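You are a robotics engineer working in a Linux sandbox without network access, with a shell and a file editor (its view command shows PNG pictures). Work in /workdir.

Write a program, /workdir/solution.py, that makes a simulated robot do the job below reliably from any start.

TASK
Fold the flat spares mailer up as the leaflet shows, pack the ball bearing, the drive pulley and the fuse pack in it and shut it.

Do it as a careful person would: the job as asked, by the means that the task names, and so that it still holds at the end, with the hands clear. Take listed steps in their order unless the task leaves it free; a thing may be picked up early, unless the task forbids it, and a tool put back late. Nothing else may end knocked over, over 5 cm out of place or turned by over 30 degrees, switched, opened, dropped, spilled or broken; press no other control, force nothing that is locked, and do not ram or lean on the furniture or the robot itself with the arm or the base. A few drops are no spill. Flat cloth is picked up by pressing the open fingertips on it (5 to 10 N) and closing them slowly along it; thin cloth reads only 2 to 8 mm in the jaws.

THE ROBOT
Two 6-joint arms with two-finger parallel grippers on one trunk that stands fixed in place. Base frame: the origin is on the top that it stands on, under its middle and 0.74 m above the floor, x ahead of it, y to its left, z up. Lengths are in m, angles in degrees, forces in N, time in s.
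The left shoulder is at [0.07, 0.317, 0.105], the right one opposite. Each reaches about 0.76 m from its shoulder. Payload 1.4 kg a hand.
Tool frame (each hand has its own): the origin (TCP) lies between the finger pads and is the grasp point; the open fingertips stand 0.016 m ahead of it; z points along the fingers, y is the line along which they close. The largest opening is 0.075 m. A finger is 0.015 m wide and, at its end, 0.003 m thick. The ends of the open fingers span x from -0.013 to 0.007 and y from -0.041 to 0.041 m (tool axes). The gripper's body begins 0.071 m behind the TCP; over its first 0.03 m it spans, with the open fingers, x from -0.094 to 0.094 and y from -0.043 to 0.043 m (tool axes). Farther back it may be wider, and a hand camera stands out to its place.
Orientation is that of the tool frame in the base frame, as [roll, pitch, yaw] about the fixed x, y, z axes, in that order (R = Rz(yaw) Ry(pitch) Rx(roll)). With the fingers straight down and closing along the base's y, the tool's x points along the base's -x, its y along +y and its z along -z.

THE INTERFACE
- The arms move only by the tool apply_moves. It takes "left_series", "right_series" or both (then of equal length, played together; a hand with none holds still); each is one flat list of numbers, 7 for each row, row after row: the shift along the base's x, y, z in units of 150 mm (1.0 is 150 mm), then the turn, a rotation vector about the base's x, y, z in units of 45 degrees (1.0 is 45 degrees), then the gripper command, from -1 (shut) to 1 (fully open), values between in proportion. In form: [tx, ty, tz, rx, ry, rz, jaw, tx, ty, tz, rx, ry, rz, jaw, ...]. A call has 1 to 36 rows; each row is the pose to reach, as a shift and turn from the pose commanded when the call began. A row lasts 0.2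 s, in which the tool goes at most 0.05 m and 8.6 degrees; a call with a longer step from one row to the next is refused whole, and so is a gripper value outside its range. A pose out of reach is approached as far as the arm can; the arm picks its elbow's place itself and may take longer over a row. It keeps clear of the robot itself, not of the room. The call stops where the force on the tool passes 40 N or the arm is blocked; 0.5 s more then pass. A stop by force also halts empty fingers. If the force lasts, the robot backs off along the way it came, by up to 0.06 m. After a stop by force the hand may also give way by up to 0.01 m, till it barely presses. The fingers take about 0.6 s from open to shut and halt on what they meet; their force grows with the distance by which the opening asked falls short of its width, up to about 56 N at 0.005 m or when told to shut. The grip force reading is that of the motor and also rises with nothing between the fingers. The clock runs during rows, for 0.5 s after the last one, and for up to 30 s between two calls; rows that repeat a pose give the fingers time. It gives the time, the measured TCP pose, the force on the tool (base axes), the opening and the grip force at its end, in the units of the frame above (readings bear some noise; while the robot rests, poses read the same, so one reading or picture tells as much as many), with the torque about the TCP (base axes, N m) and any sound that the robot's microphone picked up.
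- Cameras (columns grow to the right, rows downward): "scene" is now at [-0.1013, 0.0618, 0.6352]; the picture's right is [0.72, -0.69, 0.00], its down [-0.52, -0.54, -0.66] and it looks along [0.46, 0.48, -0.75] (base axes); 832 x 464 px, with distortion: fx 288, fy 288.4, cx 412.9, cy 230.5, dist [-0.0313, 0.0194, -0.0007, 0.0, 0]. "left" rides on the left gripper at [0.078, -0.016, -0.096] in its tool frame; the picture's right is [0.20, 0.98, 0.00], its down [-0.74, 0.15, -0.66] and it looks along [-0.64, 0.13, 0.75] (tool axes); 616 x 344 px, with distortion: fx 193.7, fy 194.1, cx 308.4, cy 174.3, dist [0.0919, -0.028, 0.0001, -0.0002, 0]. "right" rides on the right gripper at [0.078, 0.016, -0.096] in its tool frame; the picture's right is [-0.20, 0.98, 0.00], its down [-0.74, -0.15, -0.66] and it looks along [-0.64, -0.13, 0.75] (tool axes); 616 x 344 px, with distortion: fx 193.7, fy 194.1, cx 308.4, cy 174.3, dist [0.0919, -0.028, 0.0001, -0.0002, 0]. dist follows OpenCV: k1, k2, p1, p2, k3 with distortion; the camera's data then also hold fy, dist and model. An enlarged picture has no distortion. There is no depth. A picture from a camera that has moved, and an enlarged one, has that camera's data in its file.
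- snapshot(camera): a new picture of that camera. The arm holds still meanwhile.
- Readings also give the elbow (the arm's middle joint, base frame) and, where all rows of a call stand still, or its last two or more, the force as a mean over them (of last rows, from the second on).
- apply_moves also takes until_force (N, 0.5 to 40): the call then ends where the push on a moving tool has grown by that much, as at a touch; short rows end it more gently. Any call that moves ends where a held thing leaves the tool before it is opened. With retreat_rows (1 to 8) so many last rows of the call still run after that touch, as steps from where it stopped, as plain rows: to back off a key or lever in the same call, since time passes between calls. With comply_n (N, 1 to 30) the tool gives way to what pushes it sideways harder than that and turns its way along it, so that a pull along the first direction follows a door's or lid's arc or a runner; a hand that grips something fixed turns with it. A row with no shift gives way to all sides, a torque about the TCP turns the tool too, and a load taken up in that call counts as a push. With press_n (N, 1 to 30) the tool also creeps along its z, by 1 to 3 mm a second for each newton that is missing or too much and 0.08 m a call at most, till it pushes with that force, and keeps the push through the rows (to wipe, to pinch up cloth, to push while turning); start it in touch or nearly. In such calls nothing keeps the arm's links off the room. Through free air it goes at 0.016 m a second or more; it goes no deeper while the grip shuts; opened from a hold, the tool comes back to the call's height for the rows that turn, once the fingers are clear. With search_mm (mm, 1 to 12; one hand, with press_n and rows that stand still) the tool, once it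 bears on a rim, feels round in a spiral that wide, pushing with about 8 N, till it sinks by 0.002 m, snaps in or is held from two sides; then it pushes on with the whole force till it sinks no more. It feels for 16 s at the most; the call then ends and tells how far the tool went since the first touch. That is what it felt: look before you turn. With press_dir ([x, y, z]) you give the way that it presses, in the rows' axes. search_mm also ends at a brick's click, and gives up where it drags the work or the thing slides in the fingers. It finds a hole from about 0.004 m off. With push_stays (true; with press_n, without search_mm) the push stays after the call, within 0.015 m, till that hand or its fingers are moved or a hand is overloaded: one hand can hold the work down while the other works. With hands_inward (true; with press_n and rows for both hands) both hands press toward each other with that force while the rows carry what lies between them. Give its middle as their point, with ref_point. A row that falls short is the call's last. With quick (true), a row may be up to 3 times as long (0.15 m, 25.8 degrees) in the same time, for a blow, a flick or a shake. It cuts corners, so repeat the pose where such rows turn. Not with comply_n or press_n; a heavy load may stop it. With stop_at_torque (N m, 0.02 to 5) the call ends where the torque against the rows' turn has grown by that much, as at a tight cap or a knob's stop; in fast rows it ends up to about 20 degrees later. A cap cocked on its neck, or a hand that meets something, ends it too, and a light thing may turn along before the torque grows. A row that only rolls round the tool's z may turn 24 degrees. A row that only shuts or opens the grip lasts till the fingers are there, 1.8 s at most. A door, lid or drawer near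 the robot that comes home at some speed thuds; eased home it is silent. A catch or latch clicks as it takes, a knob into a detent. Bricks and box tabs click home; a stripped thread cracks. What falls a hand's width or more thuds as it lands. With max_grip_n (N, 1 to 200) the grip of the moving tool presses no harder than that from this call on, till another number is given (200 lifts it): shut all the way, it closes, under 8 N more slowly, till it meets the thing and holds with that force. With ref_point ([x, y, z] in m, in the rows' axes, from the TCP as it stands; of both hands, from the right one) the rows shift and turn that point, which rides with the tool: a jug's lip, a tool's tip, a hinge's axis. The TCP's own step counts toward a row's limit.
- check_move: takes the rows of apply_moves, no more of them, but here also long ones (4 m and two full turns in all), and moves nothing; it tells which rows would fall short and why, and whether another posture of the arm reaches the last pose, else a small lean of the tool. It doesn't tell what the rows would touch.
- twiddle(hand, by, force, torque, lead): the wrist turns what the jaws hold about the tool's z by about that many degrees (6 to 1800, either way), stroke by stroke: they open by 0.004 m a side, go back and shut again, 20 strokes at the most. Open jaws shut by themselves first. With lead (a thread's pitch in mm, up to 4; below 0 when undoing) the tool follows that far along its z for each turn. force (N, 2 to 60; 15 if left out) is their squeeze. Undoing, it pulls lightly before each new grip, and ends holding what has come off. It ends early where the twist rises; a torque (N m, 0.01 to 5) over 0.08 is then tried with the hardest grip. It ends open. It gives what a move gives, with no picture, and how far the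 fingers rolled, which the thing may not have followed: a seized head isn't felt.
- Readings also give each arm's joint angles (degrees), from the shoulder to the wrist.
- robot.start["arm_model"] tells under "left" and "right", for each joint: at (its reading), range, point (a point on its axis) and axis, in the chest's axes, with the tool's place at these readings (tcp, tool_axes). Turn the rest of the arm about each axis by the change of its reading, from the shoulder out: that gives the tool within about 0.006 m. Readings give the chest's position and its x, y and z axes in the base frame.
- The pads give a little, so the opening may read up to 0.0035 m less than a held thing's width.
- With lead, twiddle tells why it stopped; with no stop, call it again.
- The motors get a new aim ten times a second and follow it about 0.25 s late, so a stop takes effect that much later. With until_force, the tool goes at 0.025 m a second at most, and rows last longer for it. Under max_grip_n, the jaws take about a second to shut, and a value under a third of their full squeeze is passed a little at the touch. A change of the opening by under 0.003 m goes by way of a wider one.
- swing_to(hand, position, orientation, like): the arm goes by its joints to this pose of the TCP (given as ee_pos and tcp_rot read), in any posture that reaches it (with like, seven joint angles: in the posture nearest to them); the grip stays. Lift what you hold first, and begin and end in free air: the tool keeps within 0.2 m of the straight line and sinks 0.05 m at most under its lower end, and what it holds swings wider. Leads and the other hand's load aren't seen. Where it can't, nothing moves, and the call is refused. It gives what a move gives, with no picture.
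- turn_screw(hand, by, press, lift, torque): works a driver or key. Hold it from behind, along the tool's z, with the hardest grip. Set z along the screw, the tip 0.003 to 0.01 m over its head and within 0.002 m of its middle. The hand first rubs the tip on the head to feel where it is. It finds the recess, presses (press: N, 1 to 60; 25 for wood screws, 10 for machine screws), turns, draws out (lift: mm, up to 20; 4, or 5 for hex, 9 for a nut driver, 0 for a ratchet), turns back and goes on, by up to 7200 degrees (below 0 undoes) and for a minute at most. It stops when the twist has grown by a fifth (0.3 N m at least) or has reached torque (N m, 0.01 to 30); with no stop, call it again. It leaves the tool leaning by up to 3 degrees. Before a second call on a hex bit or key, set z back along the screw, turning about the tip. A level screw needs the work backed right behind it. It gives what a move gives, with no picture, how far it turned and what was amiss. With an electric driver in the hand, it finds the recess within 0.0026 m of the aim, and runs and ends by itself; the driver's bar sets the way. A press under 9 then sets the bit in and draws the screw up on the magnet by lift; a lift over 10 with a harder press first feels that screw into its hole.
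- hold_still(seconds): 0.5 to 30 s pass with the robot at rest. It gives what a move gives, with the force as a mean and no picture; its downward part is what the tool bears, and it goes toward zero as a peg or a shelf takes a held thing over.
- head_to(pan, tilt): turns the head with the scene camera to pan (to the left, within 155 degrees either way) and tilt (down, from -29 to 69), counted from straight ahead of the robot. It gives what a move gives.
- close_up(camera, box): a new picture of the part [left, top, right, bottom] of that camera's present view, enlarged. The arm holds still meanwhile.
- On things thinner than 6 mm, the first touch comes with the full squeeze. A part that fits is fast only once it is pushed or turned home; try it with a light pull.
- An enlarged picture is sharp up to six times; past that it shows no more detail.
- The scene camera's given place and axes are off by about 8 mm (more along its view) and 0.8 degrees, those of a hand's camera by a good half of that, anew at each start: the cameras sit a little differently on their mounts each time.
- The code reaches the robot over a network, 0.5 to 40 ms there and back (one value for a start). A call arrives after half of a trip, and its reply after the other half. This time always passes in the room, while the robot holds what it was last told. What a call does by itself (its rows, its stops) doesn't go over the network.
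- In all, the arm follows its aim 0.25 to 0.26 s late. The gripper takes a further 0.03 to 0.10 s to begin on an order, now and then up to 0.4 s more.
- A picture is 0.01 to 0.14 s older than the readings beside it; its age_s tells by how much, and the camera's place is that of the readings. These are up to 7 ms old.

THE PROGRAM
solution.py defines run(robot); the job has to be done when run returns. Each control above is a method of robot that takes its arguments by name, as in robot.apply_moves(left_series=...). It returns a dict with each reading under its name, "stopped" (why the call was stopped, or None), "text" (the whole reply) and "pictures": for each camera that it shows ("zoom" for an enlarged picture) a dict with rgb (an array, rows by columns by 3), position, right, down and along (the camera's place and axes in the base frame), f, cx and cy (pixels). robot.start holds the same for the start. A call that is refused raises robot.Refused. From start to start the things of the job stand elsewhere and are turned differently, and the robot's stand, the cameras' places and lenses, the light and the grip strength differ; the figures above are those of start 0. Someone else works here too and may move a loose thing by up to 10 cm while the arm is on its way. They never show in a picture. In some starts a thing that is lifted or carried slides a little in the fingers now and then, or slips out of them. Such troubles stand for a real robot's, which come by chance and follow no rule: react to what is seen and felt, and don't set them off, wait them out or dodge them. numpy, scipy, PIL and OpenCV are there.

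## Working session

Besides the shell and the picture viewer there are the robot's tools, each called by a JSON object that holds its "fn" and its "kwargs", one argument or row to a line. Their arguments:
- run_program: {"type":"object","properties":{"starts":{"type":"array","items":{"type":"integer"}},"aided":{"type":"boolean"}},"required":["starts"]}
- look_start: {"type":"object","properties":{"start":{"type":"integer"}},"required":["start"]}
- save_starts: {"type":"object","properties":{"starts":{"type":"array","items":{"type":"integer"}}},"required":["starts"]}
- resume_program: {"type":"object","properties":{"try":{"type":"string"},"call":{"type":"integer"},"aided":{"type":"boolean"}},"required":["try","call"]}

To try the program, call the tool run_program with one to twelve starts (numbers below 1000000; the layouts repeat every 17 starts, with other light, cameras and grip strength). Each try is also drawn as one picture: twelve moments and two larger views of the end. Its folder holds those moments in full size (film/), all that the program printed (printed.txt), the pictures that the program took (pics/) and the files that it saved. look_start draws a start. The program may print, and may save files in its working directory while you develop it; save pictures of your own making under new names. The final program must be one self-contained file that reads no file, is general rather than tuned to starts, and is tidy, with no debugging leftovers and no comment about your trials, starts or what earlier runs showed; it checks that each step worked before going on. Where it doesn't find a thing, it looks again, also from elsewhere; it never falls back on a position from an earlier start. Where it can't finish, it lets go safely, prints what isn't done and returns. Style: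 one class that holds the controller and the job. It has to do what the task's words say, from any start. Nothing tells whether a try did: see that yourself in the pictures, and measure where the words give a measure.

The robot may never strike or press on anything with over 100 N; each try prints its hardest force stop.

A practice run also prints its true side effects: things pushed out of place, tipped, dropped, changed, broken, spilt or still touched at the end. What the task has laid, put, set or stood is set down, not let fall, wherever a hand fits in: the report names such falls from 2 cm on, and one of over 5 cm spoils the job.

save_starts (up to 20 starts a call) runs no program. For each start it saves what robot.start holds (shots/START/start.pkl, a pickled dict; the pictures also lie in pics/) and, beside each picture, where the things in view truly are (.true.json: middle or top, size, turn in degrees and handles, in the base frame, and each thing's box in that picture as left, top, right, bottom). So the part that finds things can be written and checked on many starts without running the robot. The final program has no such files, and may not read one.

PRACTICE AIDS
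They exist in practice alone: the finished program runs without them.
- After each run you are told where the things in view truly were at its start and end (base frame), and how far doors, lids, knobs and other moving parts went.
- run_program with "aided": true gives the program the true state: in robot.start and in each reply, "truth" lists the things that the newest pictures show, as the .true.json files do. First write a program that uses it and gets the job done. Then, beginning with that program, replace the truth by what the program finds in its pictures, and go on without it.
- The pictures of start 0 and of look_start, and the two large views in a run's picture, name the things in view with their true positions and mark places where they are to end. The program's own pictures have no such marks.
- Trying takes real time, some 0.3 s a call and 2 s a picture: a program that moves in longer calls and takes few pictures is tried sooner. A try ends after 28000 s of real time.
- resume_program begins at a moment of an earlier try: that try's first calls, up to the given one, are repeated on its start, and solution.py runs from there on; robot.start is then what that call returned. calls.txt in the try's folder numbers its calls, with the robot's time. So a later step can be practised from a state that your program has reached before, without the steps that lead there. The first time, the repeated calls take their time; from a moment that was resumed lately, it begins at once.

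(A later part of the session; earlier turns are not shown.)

```bash
cd /workdir; cat src/a_head.py
```

```text
"""Folds the spares mailer, packs the three parts and shuts it.

Lengths are in mm, angles in degrees, forces in N. The box frame has its origin
on the bench under the middle of the base panel, x to the mailer's right and
y toward the lid. A hand's pose is that of the point between its fingertips.
"""
from itertools import zip_longest

import cv2
import numpy as np
from scipy.ndimage import map_coordinates
from scipy.optimize import least_squares
from scipy.spatial.transform import Rotation


def vec(*values):
    return np.array(values, float)


HANDS = ('left', 'right')
SIDE = {'left': -1, 'right': 1}
OTHER = {'left': 'right', 'right': 'left'}
ARM_BASE = {'left': vec(60, 300, 105), 'right': vec(60, -300, 105)}
JOINT_MIN = vec(-148, -88, 2, -88, -88, -118)
JOINT_MAX = vec(148, 118, 175, 88, 88, 118)
JOINT_STIFFNESS = vec(80, 80, 80, 10, 10, 10) * 1e3      # N mm / rad
# How far a joint lags behind its command, going down and going up.
JOINT_LAG = np.array([(-0.42, -0.92, -1.06, -0.83, -0.8, -0.83), (0.36, 0.83, 0.74, 0.63, 0.85, 0.65)])
JOINT_PLAY = vec(0.21, 0.03, 0.02, 0.07, 0.12, 0.05)
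LINK_FLEX = 0.08                                        # give beyond the motors, as a share of theirs
FLANGE_TO_TOOL = np.array([[0, 0, 1.], [0, 1, 0], [-1, 0, 0]])
WRIST_TO_TIP = vec(182.3, 0, -44)
LINKS = [(2, (20, 0, 0)), (1, (0, 0, 264)), (1, (245, 0, 60)), (1, (74, 0, 0)), (2, (0, 0, 0)), (0, WRIST_TO_TIP)]
HAND_WEIGHT, HAND_CENTRE = vec(0, 0, -10), vec(-44, 0, -110)
TCP_TO_TIP = vec(0, 0, 16)
OPEN = 75.0
# Spread of an arm's errors: joint zeros, base shift and tilt, camera shift and tilt.
ERROR_SPREAD = vec(2, 2, 2, 4, 3, 3, 12, 12, 12, 1, 1, 1, 4, 4, 4, .5, .5, .5)

CARD = 3.2
HALF_OUTLINE = [(33, -168.4), (34.6, -171.2), (66, -171.2), (67.6, -168.4), (86.2, -168.4),
                (86.2, -124.7), (128, -124.7), (138.1, -105.5), (138.1, -66), (139.7, -66),
                (139.7, 66), (138.1, 66), (138.1, 100.3), (128, 119.6), (95.3, 119.6),
                (94.5, 123.9), (103, 129.3), (112, 140.5), (127.2, 166.3), (127.2, 222.3),
                (87.8, 237.7), (87.5, 245.2), (82.4, 245.2), (70.5, 285)]
OUTLINE = np.array([(x, y, CARD) for x, y in HALF_OUTLINE]
                   + [(-x, y, CARD) for x, y in HALF_OUTLINE[::-1]])
CUTOUTS = [np.array([(side * x, y, CARD) for x, y in ((x0, y0), (x0, y1), (x1, y1), (x1, y0))][::side])
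           for x0, x1, y0, y1 in ((32, 69, -65.2, -60.9), (93.2, 95.3, -117, -69), (91.6, 95.3, 69, 117))
           for side in (1, -1)]
# Each panel's parent, a point on its crease in the flat blank, and the heading from crease to panel.
CREASES = {'front': ('base', 0, -69.1, -90), 'top': ('front', 0, -117.2, -90), 'inner': ('top', 0, -123.9, -90),
           'back': ('base', 0, 69.1, 90), 'lid': ('back', 0, 117.2, 90), 'flap': ('lid', 0, 245.2, 90),
           'left side': ('base', -91.5, 0, 180), 'right side': ('base', 91.5, 0, 0),
           'left wing': ('lid', -87, 180, 180), 'right wing': ('lid', 87, 180, 0),
           'left front ear': ('left side', -117, -65.7, -90), 'right front ear': ('right side', 117, -65.7, -90),
           'left back ear': ('left side', -117, 65.7, 90), 'right back ear': ('right side', 117, 65.7, 90)}
# Panel outlines, anticlockwise: the right halves of those in the middle, and those on the right.
MIDDLE_PANELS = {'base': [(91.5, -69.1), (91.5, 69.1)], 'front': [(93.2, -117.2), (93.2, -69.1)],
                 'top': [(89.1, -123.9), (89.1, -117.2)], 'inner': [*HALF_OUTLINE[:5], (86.2, -123.9)],
                 'back': [(91.6, 69.1), (91.6, 117.2)], 'lid': [(87.5, 117.2), (87.5, 245.2)],
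                 'flap': [(82.4, 245.2), (70.5, 285)]}
RIGHT_PANELS = {'side': [(91.5, -66), (139.7, -66), (139.7, 66), (91.5, 66)],
                'wing': [(87.5, 122.8), *HALF_OUTLINE[15:21]],
                'front ear': [(95.3, -124.7), (128, -124.7), (138.1, -105.5), (138.1, -66), (95.3, -66)],
                'back ear': [(95.3, 66), (138.1, 66), (138.1, 100.3), (128, 119.6), (95.3, 119.6)]}
PANELS = {**{name: half + [(-x, y) for x, y in half[::-1]] for name, half in MIDDLE_PANELS.items()},
          **{f'{hand} {name}': [(side * x, y) for x, y in corners[::side]]
             for name, corners in RIGHT_PANELS.items() for hand, side in SIDE.items()}}
BLANK_MIDDLE = vec(0, 57, 0)
WORK_SPOT = vec(245, 40, -90)       # x, y, yaw: both hands reach it and the head sees into the box
HEAD_POSE = dict(pan=10.0, tilt=58.0)
# x, y, z in the box frame, then turn, lean and heading of the lean
CALIBRATION_POSES = [(120, 0, 70, 50, 15, 60), (100, -50, 70, -15, 10, 60), (120, -20, 80, 0, 35, 90),
                     (150, 50, 70, 25, 50, 90), (140, 60, 120, 60, 40, 80), (130, 110, 100, 90, 20, 45),
                     (120, 170, 90, 120, 25, 70), (120, 50, 50, 125, 15, 80)]


class Failed(Exception):
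    """A step of the job could not be done."""


# ---------------------------------------------------------------- geometry

def norm(v):
    return np.linalg.norm(v, axis=-1)


def unit(v):
    return v / (norm(v)[..., None] + 1e-12)


def wrap(angle):
    return (angle + 180) % 360 - 180


def heading(v):
    return np.degrees(np.arctan2(v[1], v[0]))


def rot(x=0.0, y=0.0, z=0.0):
    """Rotation matrix of a rotation vector."""
    return cv2.Rodrigues(np.radians(vec(x, y, z)))[0]


def rotvec(matrix):
    return np.degrees(Rotation.from_matrix(matrix[:3, :3]).as_rotvec())


def frame(origin=(0, 0, 0), axes=np.eye(3)):
    pose = np.eye(4)
    pose[:3, :3], pose[:3, 3] = axes, origin
    return pose


def nudge(six):
    return frame(six[:3], rot(*six[3:6]))


def flat_frame(place):
    return frame((place[0], place[1], 0), rot(z=place[2]))


def apply(pose, points):
    return np.asarray(points, float) @ pose[:3, :3].T + pose[:3, 3]


def between(a, b):
    """The nudge that takes pose a to pose b."""
    step = np.linalg.inv(a) @ b
    return np.append(step[:3, 3], rotvec(step))


def pointing(turn=0.0, lean=0.0, toward=0.0):
    """Tool axes: fingers down and turned about the vertical, then leant to point toward a heading."""
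    return rot(z=toward) @ rot(y=-lean) @ rot(z=turn - toward) @ np.diag([-1.0, 1, -1])


def folding(panel, angles):
    """Takes a panel's points from the flat blank to where they are with the creases at these angles."""
    if panel == 'base':
        return np.eye(4)
    parent, x, y, outward = CREASES[panel]
    pivot, axis = vec(x, y, CARD / 2), rot(z=outward) @ (0, -1, 0)
    return folding(parent, angles) @ frame(pivot, rot(*angles[panel] * axis)) @ frame(-pivot)


def along_polygon(corners, step):
    """Points spread along a closed polygon, with the polygon's direction at each."""
    points, directions = [], []
    for a, b in zip(corners, np.roll(corners, -1, 0)):
        count = int(norm(b - a) / step)
        points += [a + (b - a) * (i + 0.5) / count for i in range(count)]
        directions += [unit(b - a)] * count
    return np.array(points), np.array(directions)


def arm_chain(hand, q):
    """A point on each joint's axis, the axes, and the nominal fingertip pose at joint angles q."""
    point, axes, pivots, spindles = ARM_BASE[hand], np.eye(3), [], []
    for angle, (spindle, link) in zip(q - (0, 0, 90, 0, 0, 0), LINKS):
        pivots.append(point)
        spindles.append(axes[:, spindle])
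        axes = axes @ rot(*angle * np.eye(3)[spindle])
        point = point + axes @ link
    return np.array(pivots), np.array(spindles), frame(point, axes @ FLANGE_TO_TOOL)


def forward(hand, q):
    return arm_chain(hand, q)[2]


def inverse(hand, pose):
    """Nominal joint angles of a fingertip pose; out of reach, the elbow comes out below its range."""
    axes = pose[:3, :3] @ FLANGE_TO_TOOL.T
    wrist = pose[:3, 3] - axes @ WRIST_TO_TIP - ARM_BASE[hand]
    m = rot(z=-heading(wrist)) @ axes
    pitch = np.arctan2(-m[2, 0], m[0, 0])
    out, up = norm(wrist[:2]) - 20 - 74 * np.cos(pitch), wrist[2] + 74 * np.sin(pitch)
    a, b, d = 264, np.hypot(245, 60), np.hypot(out, up)
    shoulder = np.arctan2(out, up) - np.arccos(np.clip((a * a + d * d - b * b) / (2 * a * d), -1, 1))
    elbow = np.pi - np.arccos(np.clip((a * a + b * b - d * d) / (2 * a * b), -1, 1)) + np.arctan2(60, 245)
    if d > a + b - 3:
        elbow = 0.0
    return np.append(heading(wrist), np.degrees([
        shoulder, elbow, pitch - shoulder - elbow + np.pi / 2,
        np.arcsin(np.clip(m[1, 0], -1, 1)), np.arctan2(-m[1, 2], m[1, 1])]))


def joint_margin(q):
    return min((q - JOINT_MIN).min(), (JOINT_MAX - q).min())


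def levers(hand, q, at):
    """How the tool point `at` moves for a radian of each joint."""
    pivots, spindles, pose = arm_chain(hand, q)
    return np.cross(spindles, apply(pose, at) - pivots)


def deflection(hand, q, force, at):
    """How far the motors give under a force at the tool point `at`."""
    return np.degrees(levers(hand, q, at) @ force / JOINT_STIFFNESS)


def sag(hand, q):
    """How far the links bend, unseen by the motors, under the hand's weight."""
    return LINK_FLEX * deflection(hand, q, HAND_WEIGHT, HAND_CENTRE)


def base_shift(hand, errors):
    return frame(ARM_BASE[hand]) @ nudge(errors[6:12]) @ frame(-ARM_BASE[hand])


def arm_pose(hand, q, errors, play=0.0):
    """Fingertip pose of an arm with these errors; `play` tells which way each motor bears."""
    return base_shift(hand, errors) @ forward(hand, q + errors[:6] + sag(hand, q) - JOINT_PLAY * play)


# ---------------------------------------------------------------- pictures

def project(view, points, pose=None):
    """Pixels of points in a view; those behind the camera land far outside the picture."""
    local = apply(np.linalg.inv(view['pose'] if pose is None else pose), points)
    xy = local[..., :2] / np.maximum(local[..., 2:], 1e-3)
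    r2 = np.minimum((xy ** 2).sum(-1, keepdims=True), 3.2)
    return view['centre'] + view['focal'] * xy * (1 + view['dist'][0] * r2 + view['dist'][1] * r2 ** 2)


def in_picture(view, pixels, border=4):
    return ((pixels > border) & (pixels < vec(*view['rgb'].shape[1::-1]) - 1 - border)).all(-1)


def sample(image, pixels):
    return map_coordinates(image, [pixels[..., 1], pixels[..., 0]], order=1, mode='nearest')


def edge_normals(view, points, directions, pose=None):
    """Pixels of edge points and their normals, outward for an anticlockwise outline seen from above."""
    pixels = project(view, points, pose)
    tangents = unit(project(view, points + directions, pose) - pixels)
    return pixels, tangents[:, ::-1] * (-1, 1)


def steepest_drop(image, pixels, normals, reach):
    """Where the image falls most along each normal, and by how much."""
    offsets = np.arange(-reach - 2, reach + 2.01, 0.25)
    values = sample(image, pixels[:, None] + offsets[:, None] * normals[:, None])
    drops = values[:, :-8] - values[:, 8:]
    return pixels + offsets[4:-4][drops.argmax(1), None] * normals, drops.max(1)


def fit_outline(view, camera_in_box, spread, reaches):
    """Fits the flat blank's outline over the unknowns of camera_in_box(unknowns).

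    Gives the unknowns, their covariance and the number of outline points that match.
    """
    points, directions = map(np.vstack, zip(*[along_polygon(cut, 4) for cut in [OUTLINE, *CUTOUTS]]))
    brown = cv2.GaussianBlur(view['rgb'][..., 0] - view['rgb'][..., 2], (0, 0), 0.8)
    grey = view['rgb'].mean(-1)
    x = np.zeros(len(spread))
    for reach in reaches:
        pixels, normals = edge_normals(view, points, directions, camera_in_box(x))
        edges, drops = steepest_drop(brown, pixels, normals, reach)
        good = (drops > 12) & in_picture(view, pixels)
        good &= sample(grey, edges + 5 * normals) > 0.5 * sample(grey, edges - 4 * normals)
        spacing = norm(project(view, points + directions, camera_in_box(x)) - pixels)
        normals *= np.sqrt(spacing.clip(0, 1))[:, None]

        def misfit(x):
            gaps = (project(view, points[good], camera_in_box(x)) - edges[good]) * normals[good]
            return np.append(gaps.sum(1), 0.3 * x / spread)

        fit = least_squares(misfit, x, loss='cauchy', f_scale=reach / 6, x_scale=spread, max_nfev=15)
        x = fit.x
    covariance = np.linalg.inv(3 * fit.jac.T @ fit.jac + np.diag(spread ** -2.0))
    return x, covariance, int((abs(fit.fun[:-len(x)]) < 0.8).sum())


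MAP_STEP = 4.0
MAP_GRID = np.stack(np.meshgrid(np.arange(-200, 760, MAP_STEP), np.arange(-860, 860, MAP_STEP)), -1)


def to_map(points):
    return np.round((np.asarray(points)[..., :2] - MAP_GRID[0, 0]) / MAP_STEP).astype(np.int32)


def plan_view(view, grid, height):
    """The picture laid onto a level grid of points, black where it doesn't reach."""
    pixels = project(view, np.dstack([grid, np.full(grid.shape[:2], height)])).astype(np.float32)
    return cv2.remap(view['rgb'], pixels.clip(-9, 9999), None, cv2.INTER_LINEAR)


def search_blank(view):
    """Rough place of the flat blank: where its outline best parts brown from not brown."""
    plan = plan_view(view, MAP_GRID, CARD)
    seen = plan.sum(-1) > 0
    brown = np.log((plan[..., :2].min(-1) + 20) / (plan[..., 2] + 20))
    brown = np.where(seen, brown - np.percentile(brown[seen], 25), 0.1).clip(0, 0.35).astype(np.float32)
    best = (-np.inf, None)
    for yaw in range(-180, 180, 4):
        corners = ((OUTLINE - BLANK_MIDDLE) @ rot(z=yaw).T)[:, :2] / MAP_STEP + 70
        shape = cv2.fillPoly(np.zeros((141, 141), np.float32), [np.round(corners).astype(np.int32)], 1)
        score = cv2.filter2D(brown, -1, 1.03 * shape - cv2.GaussianBlur(shape, (0, 0), 3),
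                             borderType=cv2.BORDER_REPLICATE)
        if score.max() > best[0]:
            middle = MAP_GRID.reshape(-1, 2)[score.argmax()]
            best = (score.max(), vec(*(middle - (rot(z=yaw) @ BLANK_MIDDLE)[:2]), yaw))
    return best[1]


def find_fingertips(view, mount, opening):
    """Tool points and pixels of the two fingertips' corners in a hand camera's picture."""
    light = cv2.GaussianBlur(view['rgb'].max(-1), (0, 0), 0.7)
    found = []
    for side in (-1, 1):
        corner = vec(5, side * (opening / 2 + 1), 0)
        tip, root = project(view, [corner, corner + (-6, 6 * side, -42)], mount)
        way, length = unit(tip - root), norm(tip - root)
        across = way[::-1] * (-1, 1)
        u, v = np.meshgrid(np.linspace(-0.5, 0.5, 201) * length, np.linspace(0, 1.5, 301) * length)
        pixels = root + u[..., None] * across + v[..., None] * way
        patch = sample(light, pixels)
        dark, bright = np.percentile(patch[:60], 15), np.median(patch[200:])
        _, labels = cv2.connectedComponents((patch < (dark + bright) / 2).astype(np.uint8))
        if bright < 1.6 * dark or not labels[0].any():
            continue
        rows, columns = np.nonzero(labels == np.bincount(labels[0])[1:].argmax() + 1)
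        end = rows > rows.max() - 8
        if 100 < rows.max() < 295 and np.ptp(columns[end]) < 30:
            found.append((corner, pixels[rows.max(), int(round(columns[end].mean()))]))
    return found
```

```bash
cd /workdir; cat src/b_ctrl.py
```

```text
class MailerJob:
    """The robot's controller and the job."""

    def __init__(self, robot):
        self.robot = robot
        self.reading = robot.start
        self.errors = {hand: np.zeros(len(ERROR_SPREAD)) for hand in HANDS}
        self.sightings = {hand: [] for hand in HANDS}
        self.fingertips = {hand: [] for hand in HANDS}
        self.lag = {hand: JOINT_LAG.copy() for hand in HANDS}
        self.trim = {hand: np.zeros((2, 6)) for hand in HANDS}
        self.jaw = {hand: OPEN for hand in HANDS}
        self.point = {hand: np.zeros(3) for hand in HANDS}
        self.command, self.aim, self.way, self.force, self.mount = {}, {}, {}, {}, {}
        self.adopt_reading()
        self.head_error = np.zeros(6)
        self.overview = None
        self.place = None
        self.angles = dict.fromkeys(CREASES, 0.0)

    # ------------------------------------------------------------ arms

    def call(self, control, **arguments):
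        reply = getattr(self.robot, control)(**arguments)
        if 'left_ee_pos' in reply:
            self.reading = reply
        return reply

    def read_pose(self, hand):
        """Fingertip pose as the motors tell it."""
        axes = Rotation.from_euler('xyz', self.reading[hand + '_tcp_rot'], degrees=True).as_matrix()
        return frame(1e3 * vec(*self.reading[hand + '_ee_pos']) + axes @ TCP_TO_TIP, axes)

    def joints(self, hand):
        return inverse(hand, self.read_pose(hand))

    def opening(self, hand):
        return 1e3 * self.reading[hand + '_opening']

    def play(self, hand):
        return np.tanh(5 * (self.command[hand] - self.joints(hand)))

    def adopt_reading(self):
        """Takes the arms' present posture as their command, as the robot does at a stop."""
        for hand in HANDS:
            self.command[hand] = self.aim[hand] = self.joints(hand)
            self.way[hand], self.force[hand] = np.zeros(6), np.zeros(3)
        self.adrift = set(HANDS)

    def tip(self, hand):
        """Where the hand's working point is."""
        q = self.joints(hand) - LINK_FLEX * self.bend(hand)
        return apply(arm_pose(hand, q, self.errors[hand], self.play(hand)), self.point[hand])

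    def bend(self, hand):
        return deflection(hand, self.aim[hand], self.force[hand], self.point[hand])

    def target(self, hand):
        """Pose that the hand's working point is meant to have."""
        return arm_pose(hand, self.aim[hand], self.errors[hand]) @ frame(self.point[hand])

    def solve(self, hand, position, axes, point=(0, 0, 0)):
        """Joint readings at which a point of the tool truly has this pose."""
        errors = self.errors[hand]
        q = inverse(hand, np.linalg.inv(base_shift(hand, errors)) @ frame(position - axes @ point, axes))
        return q - errors[:6] - sag(hand, q - errors[:6])

    def leg(self, hand, to=None, axes=None, jaw=None, force=None, point=None, speed=60, swing=False, rows=1):
        """One leg of a path: the rows it needs, and its joints, jaw and force at a share of the way.

        `point` is the tool point that goes to `to` and pushes with `force`; it stays in use afterwards.
        A swing goes by the joints and eases in and out; other legs are straight.
        """
        if point is not None:
            self.point[hand] = vec(*point)
        start, q0, jaw0, force0 = self.target(hand), self.aim[hand], self.jaw[hand], self.force[hand]
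        to = start[:3, 3] if to is None else to
        axes = start[:3, :3] if axes is None else axes
        jaw = jaw0 if jaw is None else jaw
        force = force0 if force is None else vec(*force)
        shift, turn = to - start[:3, 3], rotvec(axes @ start[:3, :3].T)
        q1 = self.solve(hand, to, axes, self.point[hand])
        if joint_margin(q1) < min(0, joint_margin(q0)):
            raise Failed(f'the {hand} hand cannot reach {np.round(to)}')
        need = [rows, abs(jaw - jaw0) / 25, norm((force - force0) * (1, 1, 0.4)) / 2.5]
        if swing:
            need += [1 + norm(shift) / 30, 1 + norm(turn) / 5.3, 1 + abs(q1 - q0).max() / 6]
        else:
            need += [norm(shift) / (0.2 * speed), norm(turn) / 6]

        def at(share):
            if swing:
                q = q0 + (q1 - q0) * share ** 2 * (3 - 2 * share)
            else:
                q = self.solve(hand, start[:3, 3] + share * shift, rot(*share * turn) @ start[:3, :3],
                               self.point[hand])
            return q, jaw0 + share * (jaw - jaw0), force0 + share * (force - force0)

        return int(np.ceil(max(need))), at

    def lead(self, hand):
        """Joint command that brings the soft, rubbing joints to their aim with the wanted push."""
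        way, (below, above) = self.way[hand], self.lag[hand] + self.trim[hand]
        friction = (above + below) / 2 + way * ((above - below) / 2 + JOINT_PLAY)
        return self.aim[hand] + friction + (1 + LINK_FLEX) * self.bend(hand)

    def move(self, **paths):
        """Moves the hands along their paths (a leg, or a list of legs), leg by leg together."""
        paths = {hand: [path] if isinstance(path, dict) else path for hand, path in paths.items()}
        rows = {hand: [] for hand in paths}
        for legs in zip_longest(*paths.values(), fillvalue={}):
            plans = {hand: self.leg(hand, **leg) for hand, leg in zip(paths, legs)}
            count = max(need for need, _ in plans.values())
            for hand, (_, at) in plans.items():
                for i in range(count):
                    q, self.jaw[hand], self.force[hand] = at((i + 1) / count)
                    self.way[hand] = (self.way[hand] + (q - self.aim[hand]) / 0.12).clip(-1, 1)
                    self.trim[hand] *= np.exp(-abs(q - self.aim[hand]).max() / 12)
                    self.aim[hand] = q
                    rows[hand].append((self.lead(hand), self.jaw[hand]))
        self.send(rows)

    def go(self, hand, *path, **leg):
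        self.move(**{hand: list(path) or leg})

    def send(self, rows):
        """Plays rows of joint commands and jaw openings, splitting those that are too long."""
        def tcp(hand, q):
            return forward(hand, q.clip(JOINT_MIN + 0.2, JOINT_MAX - 0.2)) @ frame(-TCP_TO_TIP)

        fine, last = [], {hand: self.command[hand] for hand in rows}
        for row in zip(*rows.values()):
            steps = [between(tcp(hand, last[hand]), tcp(hand, q)) for hand, (q, _) in zip(rows, row)]
            parts = 1 + int(max(max(norm(step[:3]) / 48, norm(step[3:]) / 8.3) for step in steps))
            fine += [{hand: (last[hand] + (q - last[hand]) * (i + 1) / parts, jaw)
                      for hand, (q, jaw) in zip(rows, row)} for i in range(parts)]
            last = {hand: q for hand, (q, _) in zip(rows, row)}
        for first in range(0, len(fine), 36):
            series = {}
            for hand in rows:
                origin, numbers = tcp(hand, self.command[hand]), []
                for row in fine[first:first + 36]:
                    self.command[hand], jaw = row[hand]
                    pose = tcp(hand, self.command[hand])
                    numbers += [*(pose - origin)[:3, 3] / 150, *rotvec(pose[:3, :3] @ origin[:3, :3].T) / 45,
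                                np.clip(2 * jaw / OPEN - 1, -1, 1)]
                series[hand + '_series'] = [float(number) for number in numbers]
            reply = self.call('apply_moves', **series)
            if reply['stopped'] or 'out of reach' in reply['text']:
                self.adopt_reading()
                raise Failed(reply['stopped'] or 'a hand fell short of its path')

    def settle(self, *hands, within=0.8):
        """Trims hands in free air onto their aim, learning how far each joint lags."""
        for _ in range(3):
            rows = {}
            for hand in hands:
                q = self.joints(hand)
                miss = self.aim[hand] + JOINT_PLAY * self.way[hand] - q
                for joint in np.nonzero(abs(self.way[hand]) == 1)[0]:
                    side = int(self.way[hand][joint] > 0)
                    self.lag[hand][side, joint] += 0.15 * np.clip(miss[joint], -0.5, 0.5)
                    self.trim[hand][side, joint] += 0.85 * np.clip(miss[joint], -0.5, 0.5)
                if norm(self.tip(hand) - self.target(hand)[:3, 3]) > within:
                    self.way[hand] = np.where(abs(miss) > 0.1, np.sign(miss), self.way[hand])
                    rows[hand] = [(self.lead(hand), self.jaw[hand])] * 2
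            if not rows:
                return
            self.send(rows)

    def follow(self, hand, path, most=10.0, within=4.0):
        """Pushes along a path, adding up to `most` newtons where the hand lags. False if it is blocked."""
        extra = np.zeros(3)
        for leg in path:
            for _ in range(5):
                self.go(hand, {**leg, 'force': leg.get('force', 0) + extra})
                miss = leg['to'] - self.tip(hand)
                self.track(hand, miss, extra)  # DEV
                arms = levers(hand, self.aim[hand], self.point[hand])
                extra += 0.7 * np.linalg.solve(arms.T / JOINT_STIFFNESS @ arms + 0.5 * np.eye(3), miss)
                extra *= min(1, most / norm(extra))
                if norm(miss) < within:
                    break
            if norm(miss) > 2.5 * within:
                return False
        return True

    def lift(self, hand, height):
        """Legs that end a hand's push and raise it to this height at least."""
        x, y, z = self.target(hand)[:3, 3]
        return [dict(force=(0, 0, 0)), dict(to=vec(x, y, max(z, height)), speed=120)]

    def rest(self, *hands):
        """Lifts the hands and takes them out of the head camera's way."""
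        for hand in sorted(hands or HANDS, key=lambda hand: -self.target(hand)[2, 3]):
            self.go(hand, *self.lift(hand, 70),
                    dict(to=ARM_BASE[hand] + (185, 0, 0), axes=pointing(), point=(0, 0, 0), swing=True))
            if hand in self.adrift:
                self.anchor(hand)

    def anchor(self, hand):
        """Rows count from the robot's own command; an absolute move makes that known again."""
        tcp = forward(hand, self.command[hand]) @ frame(-TCP_TO_TIP)
        self.call('swing_to', hand=hand, position=(tcp[:3, 3] / 1e3).tolist(),
                  orientation=Rotation.from_matrix(tcp[:3, :3]).as_euler('xyz', degrees=True).tolist())
        self.adrift.discard(hand)

    # ------------------------------------------------------------ cameras

    def look(self, camera, box=None):
        """A new picture, with the camera's pose as well as it is known."""
        if box is None:
            picture = self.call('snapshot', camera=camera)['pictures'][camera]
        else:
            picture = self.call('close_up', camera=camera, box=[int(edge) for edge in box])['pictures']['zoom']
        axes = Rotation.from_matrix(np.array([picture[key] for key in ('right', 'down', 'along')]).T)
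        told = frame(1e3 * vec(*picture['position']), axes.as_matrix())
        if camera == 'scene':
            pose = told @ nudge(self.head_error)
        else:
            self.mount[camera] = np.linalg.inv(self.read_pose(camera)) @ told
            pose = self.camera_pose(camera, self.joints(camera), self.play(camera), self.errors[camera])
        return dict(rgb=np.asarray(picture['rgb'], np.float32), told=told, pose=pose,
                    focal=vec(picture['f'], picture.get('fy', picture['f'])),
                    centre=vec(picture['cx'], picture['cy']), dist=picture.get('dist', (0, 0)))

    def camera_pose(self, hand, q, play, errors):
        return arm_pose(hand, q, errors, play) @ self.mount[hand] @ nudge(errors[12:18])

    def look_at(self, points):
        """An enlarged picture of these points from the head."""
        pixels = project(self.overview, points)
        size = vec(*self.overview['rgb'].shape[1::-1])
        half = size / 2 * np.clip(((np.ptp(pixels, axis=0) + 24) / size).max(), 1 / 6, 0.99)
        middle = np.clip((pixels.min(0) + pixels.max(0)) / 2, half, size - 1 - half)
        return self.look('scene', [*(middle - half), *(middle + half)])

    def locate_blank(self):
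        """Finds the flat blank from the head, and the head camera's error with it."""
        self.overview = self.look('scene')
        rough = search_blank(self.overview)
        view = self.look_at(apply(flat_frame(rough), OUTLINE))
        x, _, matches = fit_outline(
            view, lambda x: np.linalg.inv(flat_frame(rough + x[6:])) @ view['told'] @ nudge(x),
            vec(6, 6, 10, 0.6, 0.6, 0.6, 30, 30, 6), (24, 16, 10, 6, 4, 3))
        if matches < 100:
            return False
        self.head_error, self.place = x[:6], rough + x[6:]
        self.overview['pose'] = self.overview['told'] @ nudge(self.head_error)
        return True

    def sight_blank(self, hand):
        """Measures the hand camera's pose on the flat blank and refits the arm's errors."""
        view = self.look(hand)
        if self.opening(hand) > 70:
            self.fingertips[hand] += [({**view, 'rgb': None}, *tip)
                                      for tip in find_fingertips(view, self.mount[hand], self.opening(hand))]
        guess = np.linalg.inv(flat_frame(self.place)) @ view['pose']
        fits = [fit_outline(view, lambda x: guess @ nudge(x), vec(20, 20, 20, 6, 6, 6), reaches)
                for reaches in ((36, 24, 16, 10, 6, 4, 3), (10, 6, 4, 3))]
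        x, covariance, matches = max(fits, key=lambda fit: fit[2])
        self.note('sight', hand, x, matches)  # DEV
        if matches < 80:
            return False
        weight = np.linalg.cholesky(np.linalg.inv(covariance + np.diag(vec(0.7, 0.7, 0.7, 0.2, 0.2, 0.2) ** 2))).T
        self.sightings[hand].append((self.joints(hand), self.play(hand), view['pose'] @ nudge(x), weight))
        self.fit_arm(hand)
        return True

    def fit_arm(self, hand):
        def misfit(errors):
            mount = self.mount[hand] @ nudge(errors[12:18])
            return np.concatenate(
                [weight @ between(seen, self.camera_pose(hand, q, play, errors))
                 for q, play, seen, weight in self.sightings[hand]]
                + [project(view, corner, mount) - pixel for view, corner, pixel in self.fingertips[hand]]
                + [errors / ERROR_SPREAD])

        self.errors[hand] = least_squares(misfit, self.errors[hand], loss='soft_l1', f_scale=2,
                                          x_scale=ERROR_SPREAD, max_nfev=12).x
```

```bash
cd /workdir; cat src/c_blank.py src/d_fold.py; cat dev/hook.py dev/x.py dev/mk.py
```

```text
    # ------------------------------------------------------------ the flat blank

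    def at(self, x, y, z):
        """A point of the box frame in the base frame."""
        return apply(flat_frame(self.place), (x, y, z))

    def toward(self, x, y, z):
        return rot(z=self.place[2]) @ vec(x, y, z)

    def hold(self, hand, turn=0.0, lean=0.0, toward=90.0, tilt=0.0):
        """Tool axes against the box: headings count from the lid's side round to the other hand's.

        `tilt` then swings the fingers toward the lid.
        """
        side = SIDE[hand]
        return rot(z=self.place[2]) @ rot(x=tilt) @ rot(z=90) @ pointing(side * turn, lean, side * toward)

    def drag_blank(self):
        """Slides and turns the blank under the fingertips to the work spot."""
        for _ in range(10):
            if not self.locate_blank():
                raise Failed('the blank is not to be seen')
            middle = apply(flat_frame(self.place), BLANK_MIDDLE)
            shift = apply(flat_frame(WORK_SPOT), BLANK_MIDDLE) - middle
            turn = wrap(WORK_SPOT[2] - self.place[2])
            self.say('drag', shift, turn)  # DEV
            if norm(shift) < 12 and abs(turn) < 4:
                return
            turn /= np.ceil(abs(turn) / 72 + 1e-6)
            tracks = self.drag_tracks(middle, shift, turn) if norm(shift) < 90 else {}
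            if len(tracks) < 2:
                tracks = self.drag_tracks(middle, shift, 0)
            self.drag_along(tracks)
            self.rest()
        raise Failed('the blank would not come to the work spot')

    def drag_tracks(self, middle, shift, turn):
        """For each hand that can follow it, the track of a spot on its side of the blank."""
        centre = min((self.at(0, y, CARD) for y in range(-55, 60, 10)), key=lambda p: abs(p[0] - 270))
        tracks = {}
        for hand in HANDS:
            spot = centre + rot(z=-turn / 2) @ vec(0, -100 * SIDE[hand], 0)
            track = [middle + share * shift + rot(z=share * turn) @ (spot - middle) for share in np.linspace(0, 1, 7)]
            axes = pointing(20 * SIDE[hand], 15, 75 * SIDE[hand])
            if all(joint_margin(self.solve(hand, p, axes)) > 8 and 140 < norm((p - ARM_BASE[hand])[:2]) < 480
                   for p in track):
                tracks[hand] = track, axes
        if not tracks:
            raise Failed('the blank is out of reach')
        return tracks

    def drag_along(self, tracks):
        self.move(**{hand: dict(to=track[0] + (0, 0, 55), axes=axes, swing=True)
                     for hand, (track, axes) in tracks.items()})
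        if not all([self.sight_blank(hand) for hand in tracks]):
            return
        paths = {}
        for hand, (track, _) in tracks.items():
            pulls = [2.8 * unit(b - a) + (0, 0, -5) for a, b in zip(track, track[1:])]
            paths[hand] = [dict(to=track[0] + (0, 0, 12), jaw=0, swing=True), dict(to=track[0], speed=25),
                           dict(force=(0, 0, -5), rows=2), dict(force=pulls[0])]
            paths[hand] += [dict(to=p, force=pull) for p, pull in zip(track[1:], pulls)] + [dict(rows=2)]
        self.move(**paths)
        for _ in range(3):
            behind = {hand: (track[-1] - self.tip(hand)) * (1, 1, 0) for hand, (track, _) in tracks.items()}
            if max(map(norm, behind.values())) < 4:
                break
            self.move(**{hand: dict(to=self.target(hand)[:3, 3] + gap.clip(-15, 15)) for hand, gap in behind.items()})
        self.move(**{hand: dict(to=self.tip(hand), force=(0, 0, -3)) for hand in tracks})

    def calibrate(self):
        """Learns both arms' errors by looking at the blank from poses like those of the work."""
        self.sightings = {hand: [] for hand in HANDS}
        for x, y, z, *hold in CALIBRATION_POSES:
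            self.move(**{hand: dict(to=self.at(SIDE[hand] * x, y, z), axes=self.hold(hand, *hold), jaw=0, swing=True)
                         for hand in HANDS})
            self.settle(*HANDS, within=9)
            for hand in HANDS:
                self.sight_blank(hand)
        if min(len(self.sightings[hand]) for hand in HANDS) < 5:
            raise Failed('the hand cameras do not make out the blank')


    # ------------------------------------------------------------ folding

    def panel(self, name, angle=None):
        """Takes a panel's points from the flat blank to the base frame, with its own crease at this angle."""
        return flat_frame(self.place) @ folding(name, self.angles if angle is None else {**self.angles, name: angle})

    def wait(self, seconds):
        self.call('hold_still', seconds=seconds)

    def hold_down(self, hand, x, y, force=22, over=65, turn=10, lean=22):
        """Presses the mailer onto the bench at a point on the hand's own side."""
        spot = self.at(SIDE[hand] * x, y, CARD)
        self.go(hand, *self.lift(hand, over),
                dict(to=spot + (0, 0, over), axes=self.hold(hand, turn, lean), jaw=0, point=(0, 0, 0), swing=True),
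                dict(to=spot + (0, 0, 12)), dict(to=spot, speed=25), dict(force=(0, 0, -force)))

    def pry_side(self, hand):
        """Lifts a side by the friction on its cut edge till it keeps a gap to the bench."""
        side, name = SIDE[hand], hand + ' side'
        self.hold_down(OTHER[hand], 78, 0, 21)
        self.go(hand, to=self.at(side * 147, 0, 14), axes=self.hold(hand, 0, 5), point=(0, -39 * side, 0),
                jaw=OPEN, swing=True)
        self.settle(hand)
        self.go(hand, dict(to=self.at(side * 144, 0, -0.5), speed=20), dict(rows=2))
        self.move(**{hand: dict(to=self.at(side * 141, 0, 0), force=self.toward(-14 * side, 0, -2)),
                     OTHER[hand]: dict(force=self.toward(9 * side, 0, -21))})
        self.say('in', h=HANDS)  # DEV
        path = []
        for angle in range(0, 29, 4):
            pose = self.panel(name, angle)
            path.append(dict(to=apply(pose, (side * 141, 0, 0.5)), axes=self.hold(hand, 0, 5 - angle / 4),
                             force=pose[:3, :3] @ (-14 * side, 0, min(5, 0.4 * angle)), speed=20))
        self.go(hand, *path)
        self.say('pried', h=hand)  # DEV
        self.wait(6)
        self.say('held', h=hand)  # DEV
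        self.move(**{hand: [dict(force=(0, 0, 0)), dict(to=self.at(side * 152, 0, 22))],
                     OTHER[hand]: dict(force=self.toward(2 * side, 0, -21))})

    def raise_side(self, hand):
        side, name = SIDE[hand], hand + ' side'
        self.hold_down(OTHER[hand], 35, 0, 22)
        self.say('rests')  # DEV
        self.go(hand, to=self.at(side * 152, 0, 12), axes=self.hold(hand, 0, 58), swing=True)
        self.settle(hand)
        self.go(hand, dict(to=self.at(side * 146, 0, 1), speed=20), dict(to=self.at(side * 125, 0, 1), speed=20))
        self.say('under', h=hand)  # DEV

        def push(angle, force):
            pose = self.panel(name, angle)
            return dict(to=apply(pose, (side * 126, 0, -0.4)), force=pose[:3, 2] * force)

        self.go(hand, *[push(angle, 5 if angle < 60 else 3.5) for angle in range(15, 136, 10)])
        self.wait(10)
        self.say('over', h=hand)  # DEV
        self.go(hand, *[push(angle, 0) for angle in range(135, 50, -20)])
        self.angles[name] = 78.0
        self.rest()

    def grip_pose(self, name, angle, spot, along, thumb):
        """Leg to a grip on a panel: the tips at `spot`, the fingers along one way, their straight edges another."""
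        pose = self.panel(name, angle)
        along = unit(vec(*along))
        across = unit(np.cross(along, thumb))
        return dict(to=apply(pose, spot), axes=pose[:3, :3] @ np.array([np.cross(across, along), across, along]).T)

    def fold_ear(self, hand, end, most=150, seconds=10):
        side, name = SIDE[hand], f'{hand} {"front" if end < 0 else "back"} ear'

        def grip(angle, depth=20):
            return self.grip_pose(name, angle, (side * (138.1 - depth), end * 94, CARD / 2), (-side, 0, 0), (0, -end, 0))

        first = max(12, self.angles[name])
        self.go(hand, **grip(first, -20), jaw=50, point=(0, 0, 0), swing=True)
        self.go(hand, grip(first), dict(jaw=0, rows=5))
        self.say('pinched', h=hand)  # DEV
        self.go(hand, *[grip(angle) for angle in np.linspace(first, most, 13)[1:]])
        self.wait(seconds)
        self.say('over', h=hand)  # DEV
        self.angles[name] = 0.57 * most
        self.go(hand, *[grip(angle) for angle in np.linspace(most, self.angles[name], 7)[1:]],
                dict(jaw=20, rows=3), grip(self.angles[name], -25))

    def front_pose(self, wall, roll):
        """Takes the inner wall's points to the base frame, for the front wall's angle and the roll over it."""
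        return flat_frame(self.place) @ folding('inner', dict(front=wall, top=roll / 2, inner=roll / 2))

    def slip_under(self, hand, y, turn):
        """Lays a finger under the flat panel at y while the other hand lifts that end of the mailer."""
        side, other = SIDE[hand], OTHER[hand]

        def grip(depth):
            return self.grip_pose(other + ' side', 80, (side * (depth - 139.7), -10, CARD / 2), (side, 0, 0), (0, -1, 0))

        raised = dict(to=grip(24)['to'] + (0, 0, 34), axes=rot(*self.toward(7 * np.sign(y), 0, 0)) @ grip(24)['axes'])
        self.move(**{other: dict(**grip(-25), jaw=50, point=(0, 0, 0), swing=True),
                     hand: dict(to=self.at(side * 106, y, 40), axes=self.hold(hand, turn, 52), jaw=OPEN,
                                point=(0, -39 * side * np.sign(90 - turn), 0), swing=True)})
        self.move(**{other: [grip(24), dict(jaw=0, rows=5), raised], hand: dict(to=self.at(side * 106, y, 6))})
        self.say('lifted', h=HANDS)  # DEV
        self.go(hand, to=self.at(side * 64, y, 5), speed=40)
        self.go(other, {**grip(24), 'speed': 30}, dict(jaw=25, rows=3), grip(-25))
        self.say('down', h=HANDS)  # DEV

    def raise_front(self, hand):
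        side = SIDE[hand]
        self.slip_under(hand, -144, 165)
        self.true()  # DEV
        self.hold_down(OTHER[hand], 20, 5, 18, turn=40, lean=30)

        def push(wall, roll, force):
            pose = self.front_pose(wall, roll)
            return dict(to=apply(pose, (side * 64, -144, min(-1, wall / 4 - 15))), force=pose[:3, 2] * force,
                        axes=self.hold(hand, 165 - wall * 5 / 6, 52 - wall / 6))

        self.trace(hand, 'inner', *[push(wall, 15, 3) for wall in range(10, 91, 10)])
        self.wait(6)
        self.say('up', h=hand)  # DEV
        self.go(hand, *[push(wall, 0, 0) for wall in (75, 60, 45)], *self.lift(hand, 110))
        self.angles['front'] = 52.0

    def roll_front(self, hand):
        """Sweeps the inner wall over the ears with the far finger and squeezes its tabs home."""
        x = SIDE[hand] * 50

        def behind(wall, gap):
            edge = apply(self.front_pose(wall, 0), (x, -171.2, 0))
            return dict(to=edge + self.toward(0, -8 - gap, -13), axes=self.hold(hand, 90, 28))

        def sweep(roll):
            pose = folding('inner', dict(front=90, top=roll / 2, inner=roll / 2))
            _, y, z = apply(pose, (x, -160, -1))
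            outside = -71 - np.interp(roll, (120, 150), (12, 0))
            return dict(to=self.at(x, (y - 1 + outside) / 2, z), jaw=y - 1 - outside, speed=30,
                        axes=self.hold(hand, 90, 28),
                        force=self.toward(*pose[:3, 2]) * np.interp(roll, (0, 20, 120, 165), (3, 6, 7, 0)))

        first = self.angles['front']
        self.go(hand, dict(behind(first, 12), to=behind(first, 12)['to'] + (0, 0, 40), jaw=6, point=(0, 0, 0), swing=True),
                behind(first, 12), *[behind(wall, 0) for wall in np.linspace(first, 85, 4)])
        if not self.follow(hand, [sweep(roll) for roll in range(0, 166, 15)]):
            raise Failed('blocked')
        self.go(hand, jaw=0, rows=5)
        self.say('squeezed', h=hand)  # DEV
        self.wait(5)
        self.go(hand, dict(jaw=30, rows=3), *self.lift(hand, 80))


import pickle,json,base64,zlib,time,traceback
np.set_printoptions(precision=1,suppress=True,linewidth=200)
W=dict;L,R_='left','right'
class Dev(MailerJob):
    def __init__(s,robot):
        s.n=0;s.T={};super().__init__(robot)
        if STATE:
            d=pickle.loads(zlib.decompress(base64.b64decode(STATE)));s.__dict__.update(d)
            if s.overview: s.overview['rgb']=np.zeros((464,832,3),np.float32)
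        s.tr(robot.start)
    def tr(s,r):
        for t in r.get('truth') or []: s.T[t['name'].replace('flat spares mailer ','')]=t
    def call(s,c,**k):
        r=super().call(c,**k);s.n+=1;s.tr(r)
        if c=='apply_moves':
            for l in r['text'].split('\n'):
                if not l.startswith(('clock','left_','right_','chest','head','left joints','right joints','stops so far')): s.out(f'  >>{s.n} '+l[:200])
        with open('log.jsonl','a') as f: f.write(json.dumps({'n':s.n,'c':c,'r':{k:v for k,v in r.items() if k not in('pictures','text','truth')},'T':s.T,**{k:{h:list(v) for h,v in getattr(s,k).items()} for k in('aim','command','way','force')}})+'\n')
        return r
    def out(s,l):
        if not QUIET: print(l)
        with open('say.txt','a') as f: f.write(l+'\n')
    def note(s,*a):
        with open('say.txt','a') as f: f.write(f'  ({s.n}) '+' '.join(' '.join(f'{x:.1f}' if isinstance(x,float) else str(x) for x in a).split())+'\n')
    def look(s,camera,box=None):
        v=super().look(camera,box)
        cv2.imwrite(f'v{s.n:03d}.png',v['rgb'][...,::-1].astype(np.uint8))
        pickle.dump({**v,'rgb':None,'camera':camera,'state':s.state()},open(f'v{s.n:03d}.pkl','wb'));return v
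    def state(s):
        d={k:v for k,v in s.__dict__.items() if k!='robot'};d['reading']={k:v for k,v in s.reading.items() if k not in('pictures','text','truth','arm_model')}
        if s.overview: d['overview']={**s.overview,'rgb':None}
        return d
    NAMES={'front':'front wall','top':'wall top','inner':'inner wall','back':'back wall','flap':'lid flap','left wing':'left lid wing','right wing':'right lid wing'}
    def tang(s): return {k:s.T[s.NAMES.get(k,k)]['now'] for k in CREASES}
    def traw(s):
        a=s.tang();P=np.array([apply(folding(k,a),(c[1],c[2],1.6)) for k,c in CREASES.items()]);Q=1e3*np.array([s.T[s.NAMES.get(k,k)]['pivot'] for k in CREASES])
        i=[0,1,2,3,4,5,6,7];m=s.T['flat spares mailer']
        return least_squares(lambda x:(apply(flat_frame(x),P[i])-Q[i])[:,:2].ravel(),[m['centre'][0]*1e3,m['centre'][1]*1e3,m['yaw']],loss='cauchy').x
    def tie(s): s.link=flat_frame(s.place)@np.linalg.inv(flat_frame(s.traw()))
    def tplace(s):
        f=s.link@flat_frame(s.traw());return vec(f[0,3],f[1,3],heading(f[:,0]))
    def true(s): s.place=s.tplace();s.angles=s.tang()
    def trace(s,h,name,*path):
        o=''
        for l in path:
            try: s.go(h,l)
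            except Failed: s.say(o);raise
            p=s.box(s.tip(h));F=rot(z=-s.place[2])@s.reading[h+"_force"];a=s.tang();q=apply(np.linalg.inv(flat_frame(s.tplace())@folding(name,a)),s.tip(h))
            o+=f'{q[0]:.0f},{q[1]:.1f},{q[2]:.1f} F{F[0]:.0f},{F[1]:.0f},{F[2]:.0f} '+'/'.join(f'{a[k]:.0f}' for k in ({'inner':('front','top','inner')}.get(name,[name])))+' ; '
        s.say(o)
    WATCH=()
    def track(s,h,miss,extra):
        I=lambda v:','.join(f'{x:.0f}' for x in rot(z=-s.place[2])@v)
        o=f'{s.n}: e{I(miss)} F{I(s.force[h])} '+('/'.join(f'{s.tang()[k]:.0f}' for k in s.WATCH) if s.T else '')
        s.out(o) if s.WATCH else s.note(o)
    def box(s,p): return apply(np.linalg.inv(flat_frame(s.place)),p)
    def pic(s,m=150,y0=-150,y1=150,z=60): return s.look_at([s.at(x,y,zz) for x in(-m,m) for y in(y0,y1) for zz in(0,z)])
    def say(s,*a,h=()):
        o=f'[{s.n}] '+' '.join(f'{x:.1f}' if isinstance(x,float) else str(x) for x in a)
        for k in ([h] if isinstance(h,str) else h): o+=f' {k[0]}:{s.box(s.tip(k))} F{np.round(rot(z=-s.place[2])@s.reading[k+"_force"]).astype(int)} o{s.opening(k):.0f}'
        m=s.T.get('flat spares mailer')
        if m: o+=f' | {m["centre"][0]*1e3:.0f},{m["centre"][1]*1e3:.0f},{m["centre"][2]*1e3:.0f},{m["yaw"]:.0f},{m["tilt"]} '+' '.join(''.join(w[0] for w in k.split())+f'={t["now"]:.0f}' for k,t in sorted(s.T.items()) if 'now' in t and abs(t['now']-getattr(s,'was',{}).get(k,0))>0.7)
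        s.was={k:(t['now'] if abs(t['now']-getattr(s,'was',{}).get(k,0))>0.7 else getattr(s,'was',{}).get(k,0)) for k,t in s.T.items() if 'now' in t}
        s.out(' '.join(o.split()).replace('[ ','[').replace(' ]',']'))
        with open('states.pkl','ab') as f: pickle.dump(s.state(),f)
def run(robot):
    s=Dev(robot)
    try: main(s)
    except Failed as e: s.say('FAILED',str(e)[:150],h=HANDS if s.place is not None else ());print('FAILED',s.n,str(e)[:100])
    s.say('end t=',s.reading['clock'])
def main(s):
    s.WATCH=('front','top','inner','left front ear','right front ear','left side')
    s.hold_down(L,38,38,16,over=15,turn=90,lean=38)
    s.SWEEP=[dict(front=95,top=r/2,inner=r/2) for r in range(0,180,15)]
    s.roll_front('right');s.say();s.SWEEP=[{}];s.rest();s.pic();s.true();s.say()
import sys,glob,pickle,zlib,base64,os
# mk.py exp.py [run call]
s=''.join(open(f).read() for f in sorted(glob.glob('/workdir/src/[a-y]_*.py')));st=None
if len(sys.argv)>2:
    f=open(glob.glob(f'/workdir/runs/{sys.argv[2]}*')[0]+'/states.pkl','rb')
    while f.peek(1):
        d=pickle.load(f)
        if d['n']==int(sys.argv[3]): st=base64.b64encode(zlib.compress(pickle.dumps(d))).decode()
    assert st
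open('/workdir/solution.py','w').write(s+open('/workdir/dev/hook.py').read()+open(sys.argv[1]).read()+f'\nQUIET={bool(os.environ.get("Q"))}\nSTATE={st!r}\n')
```

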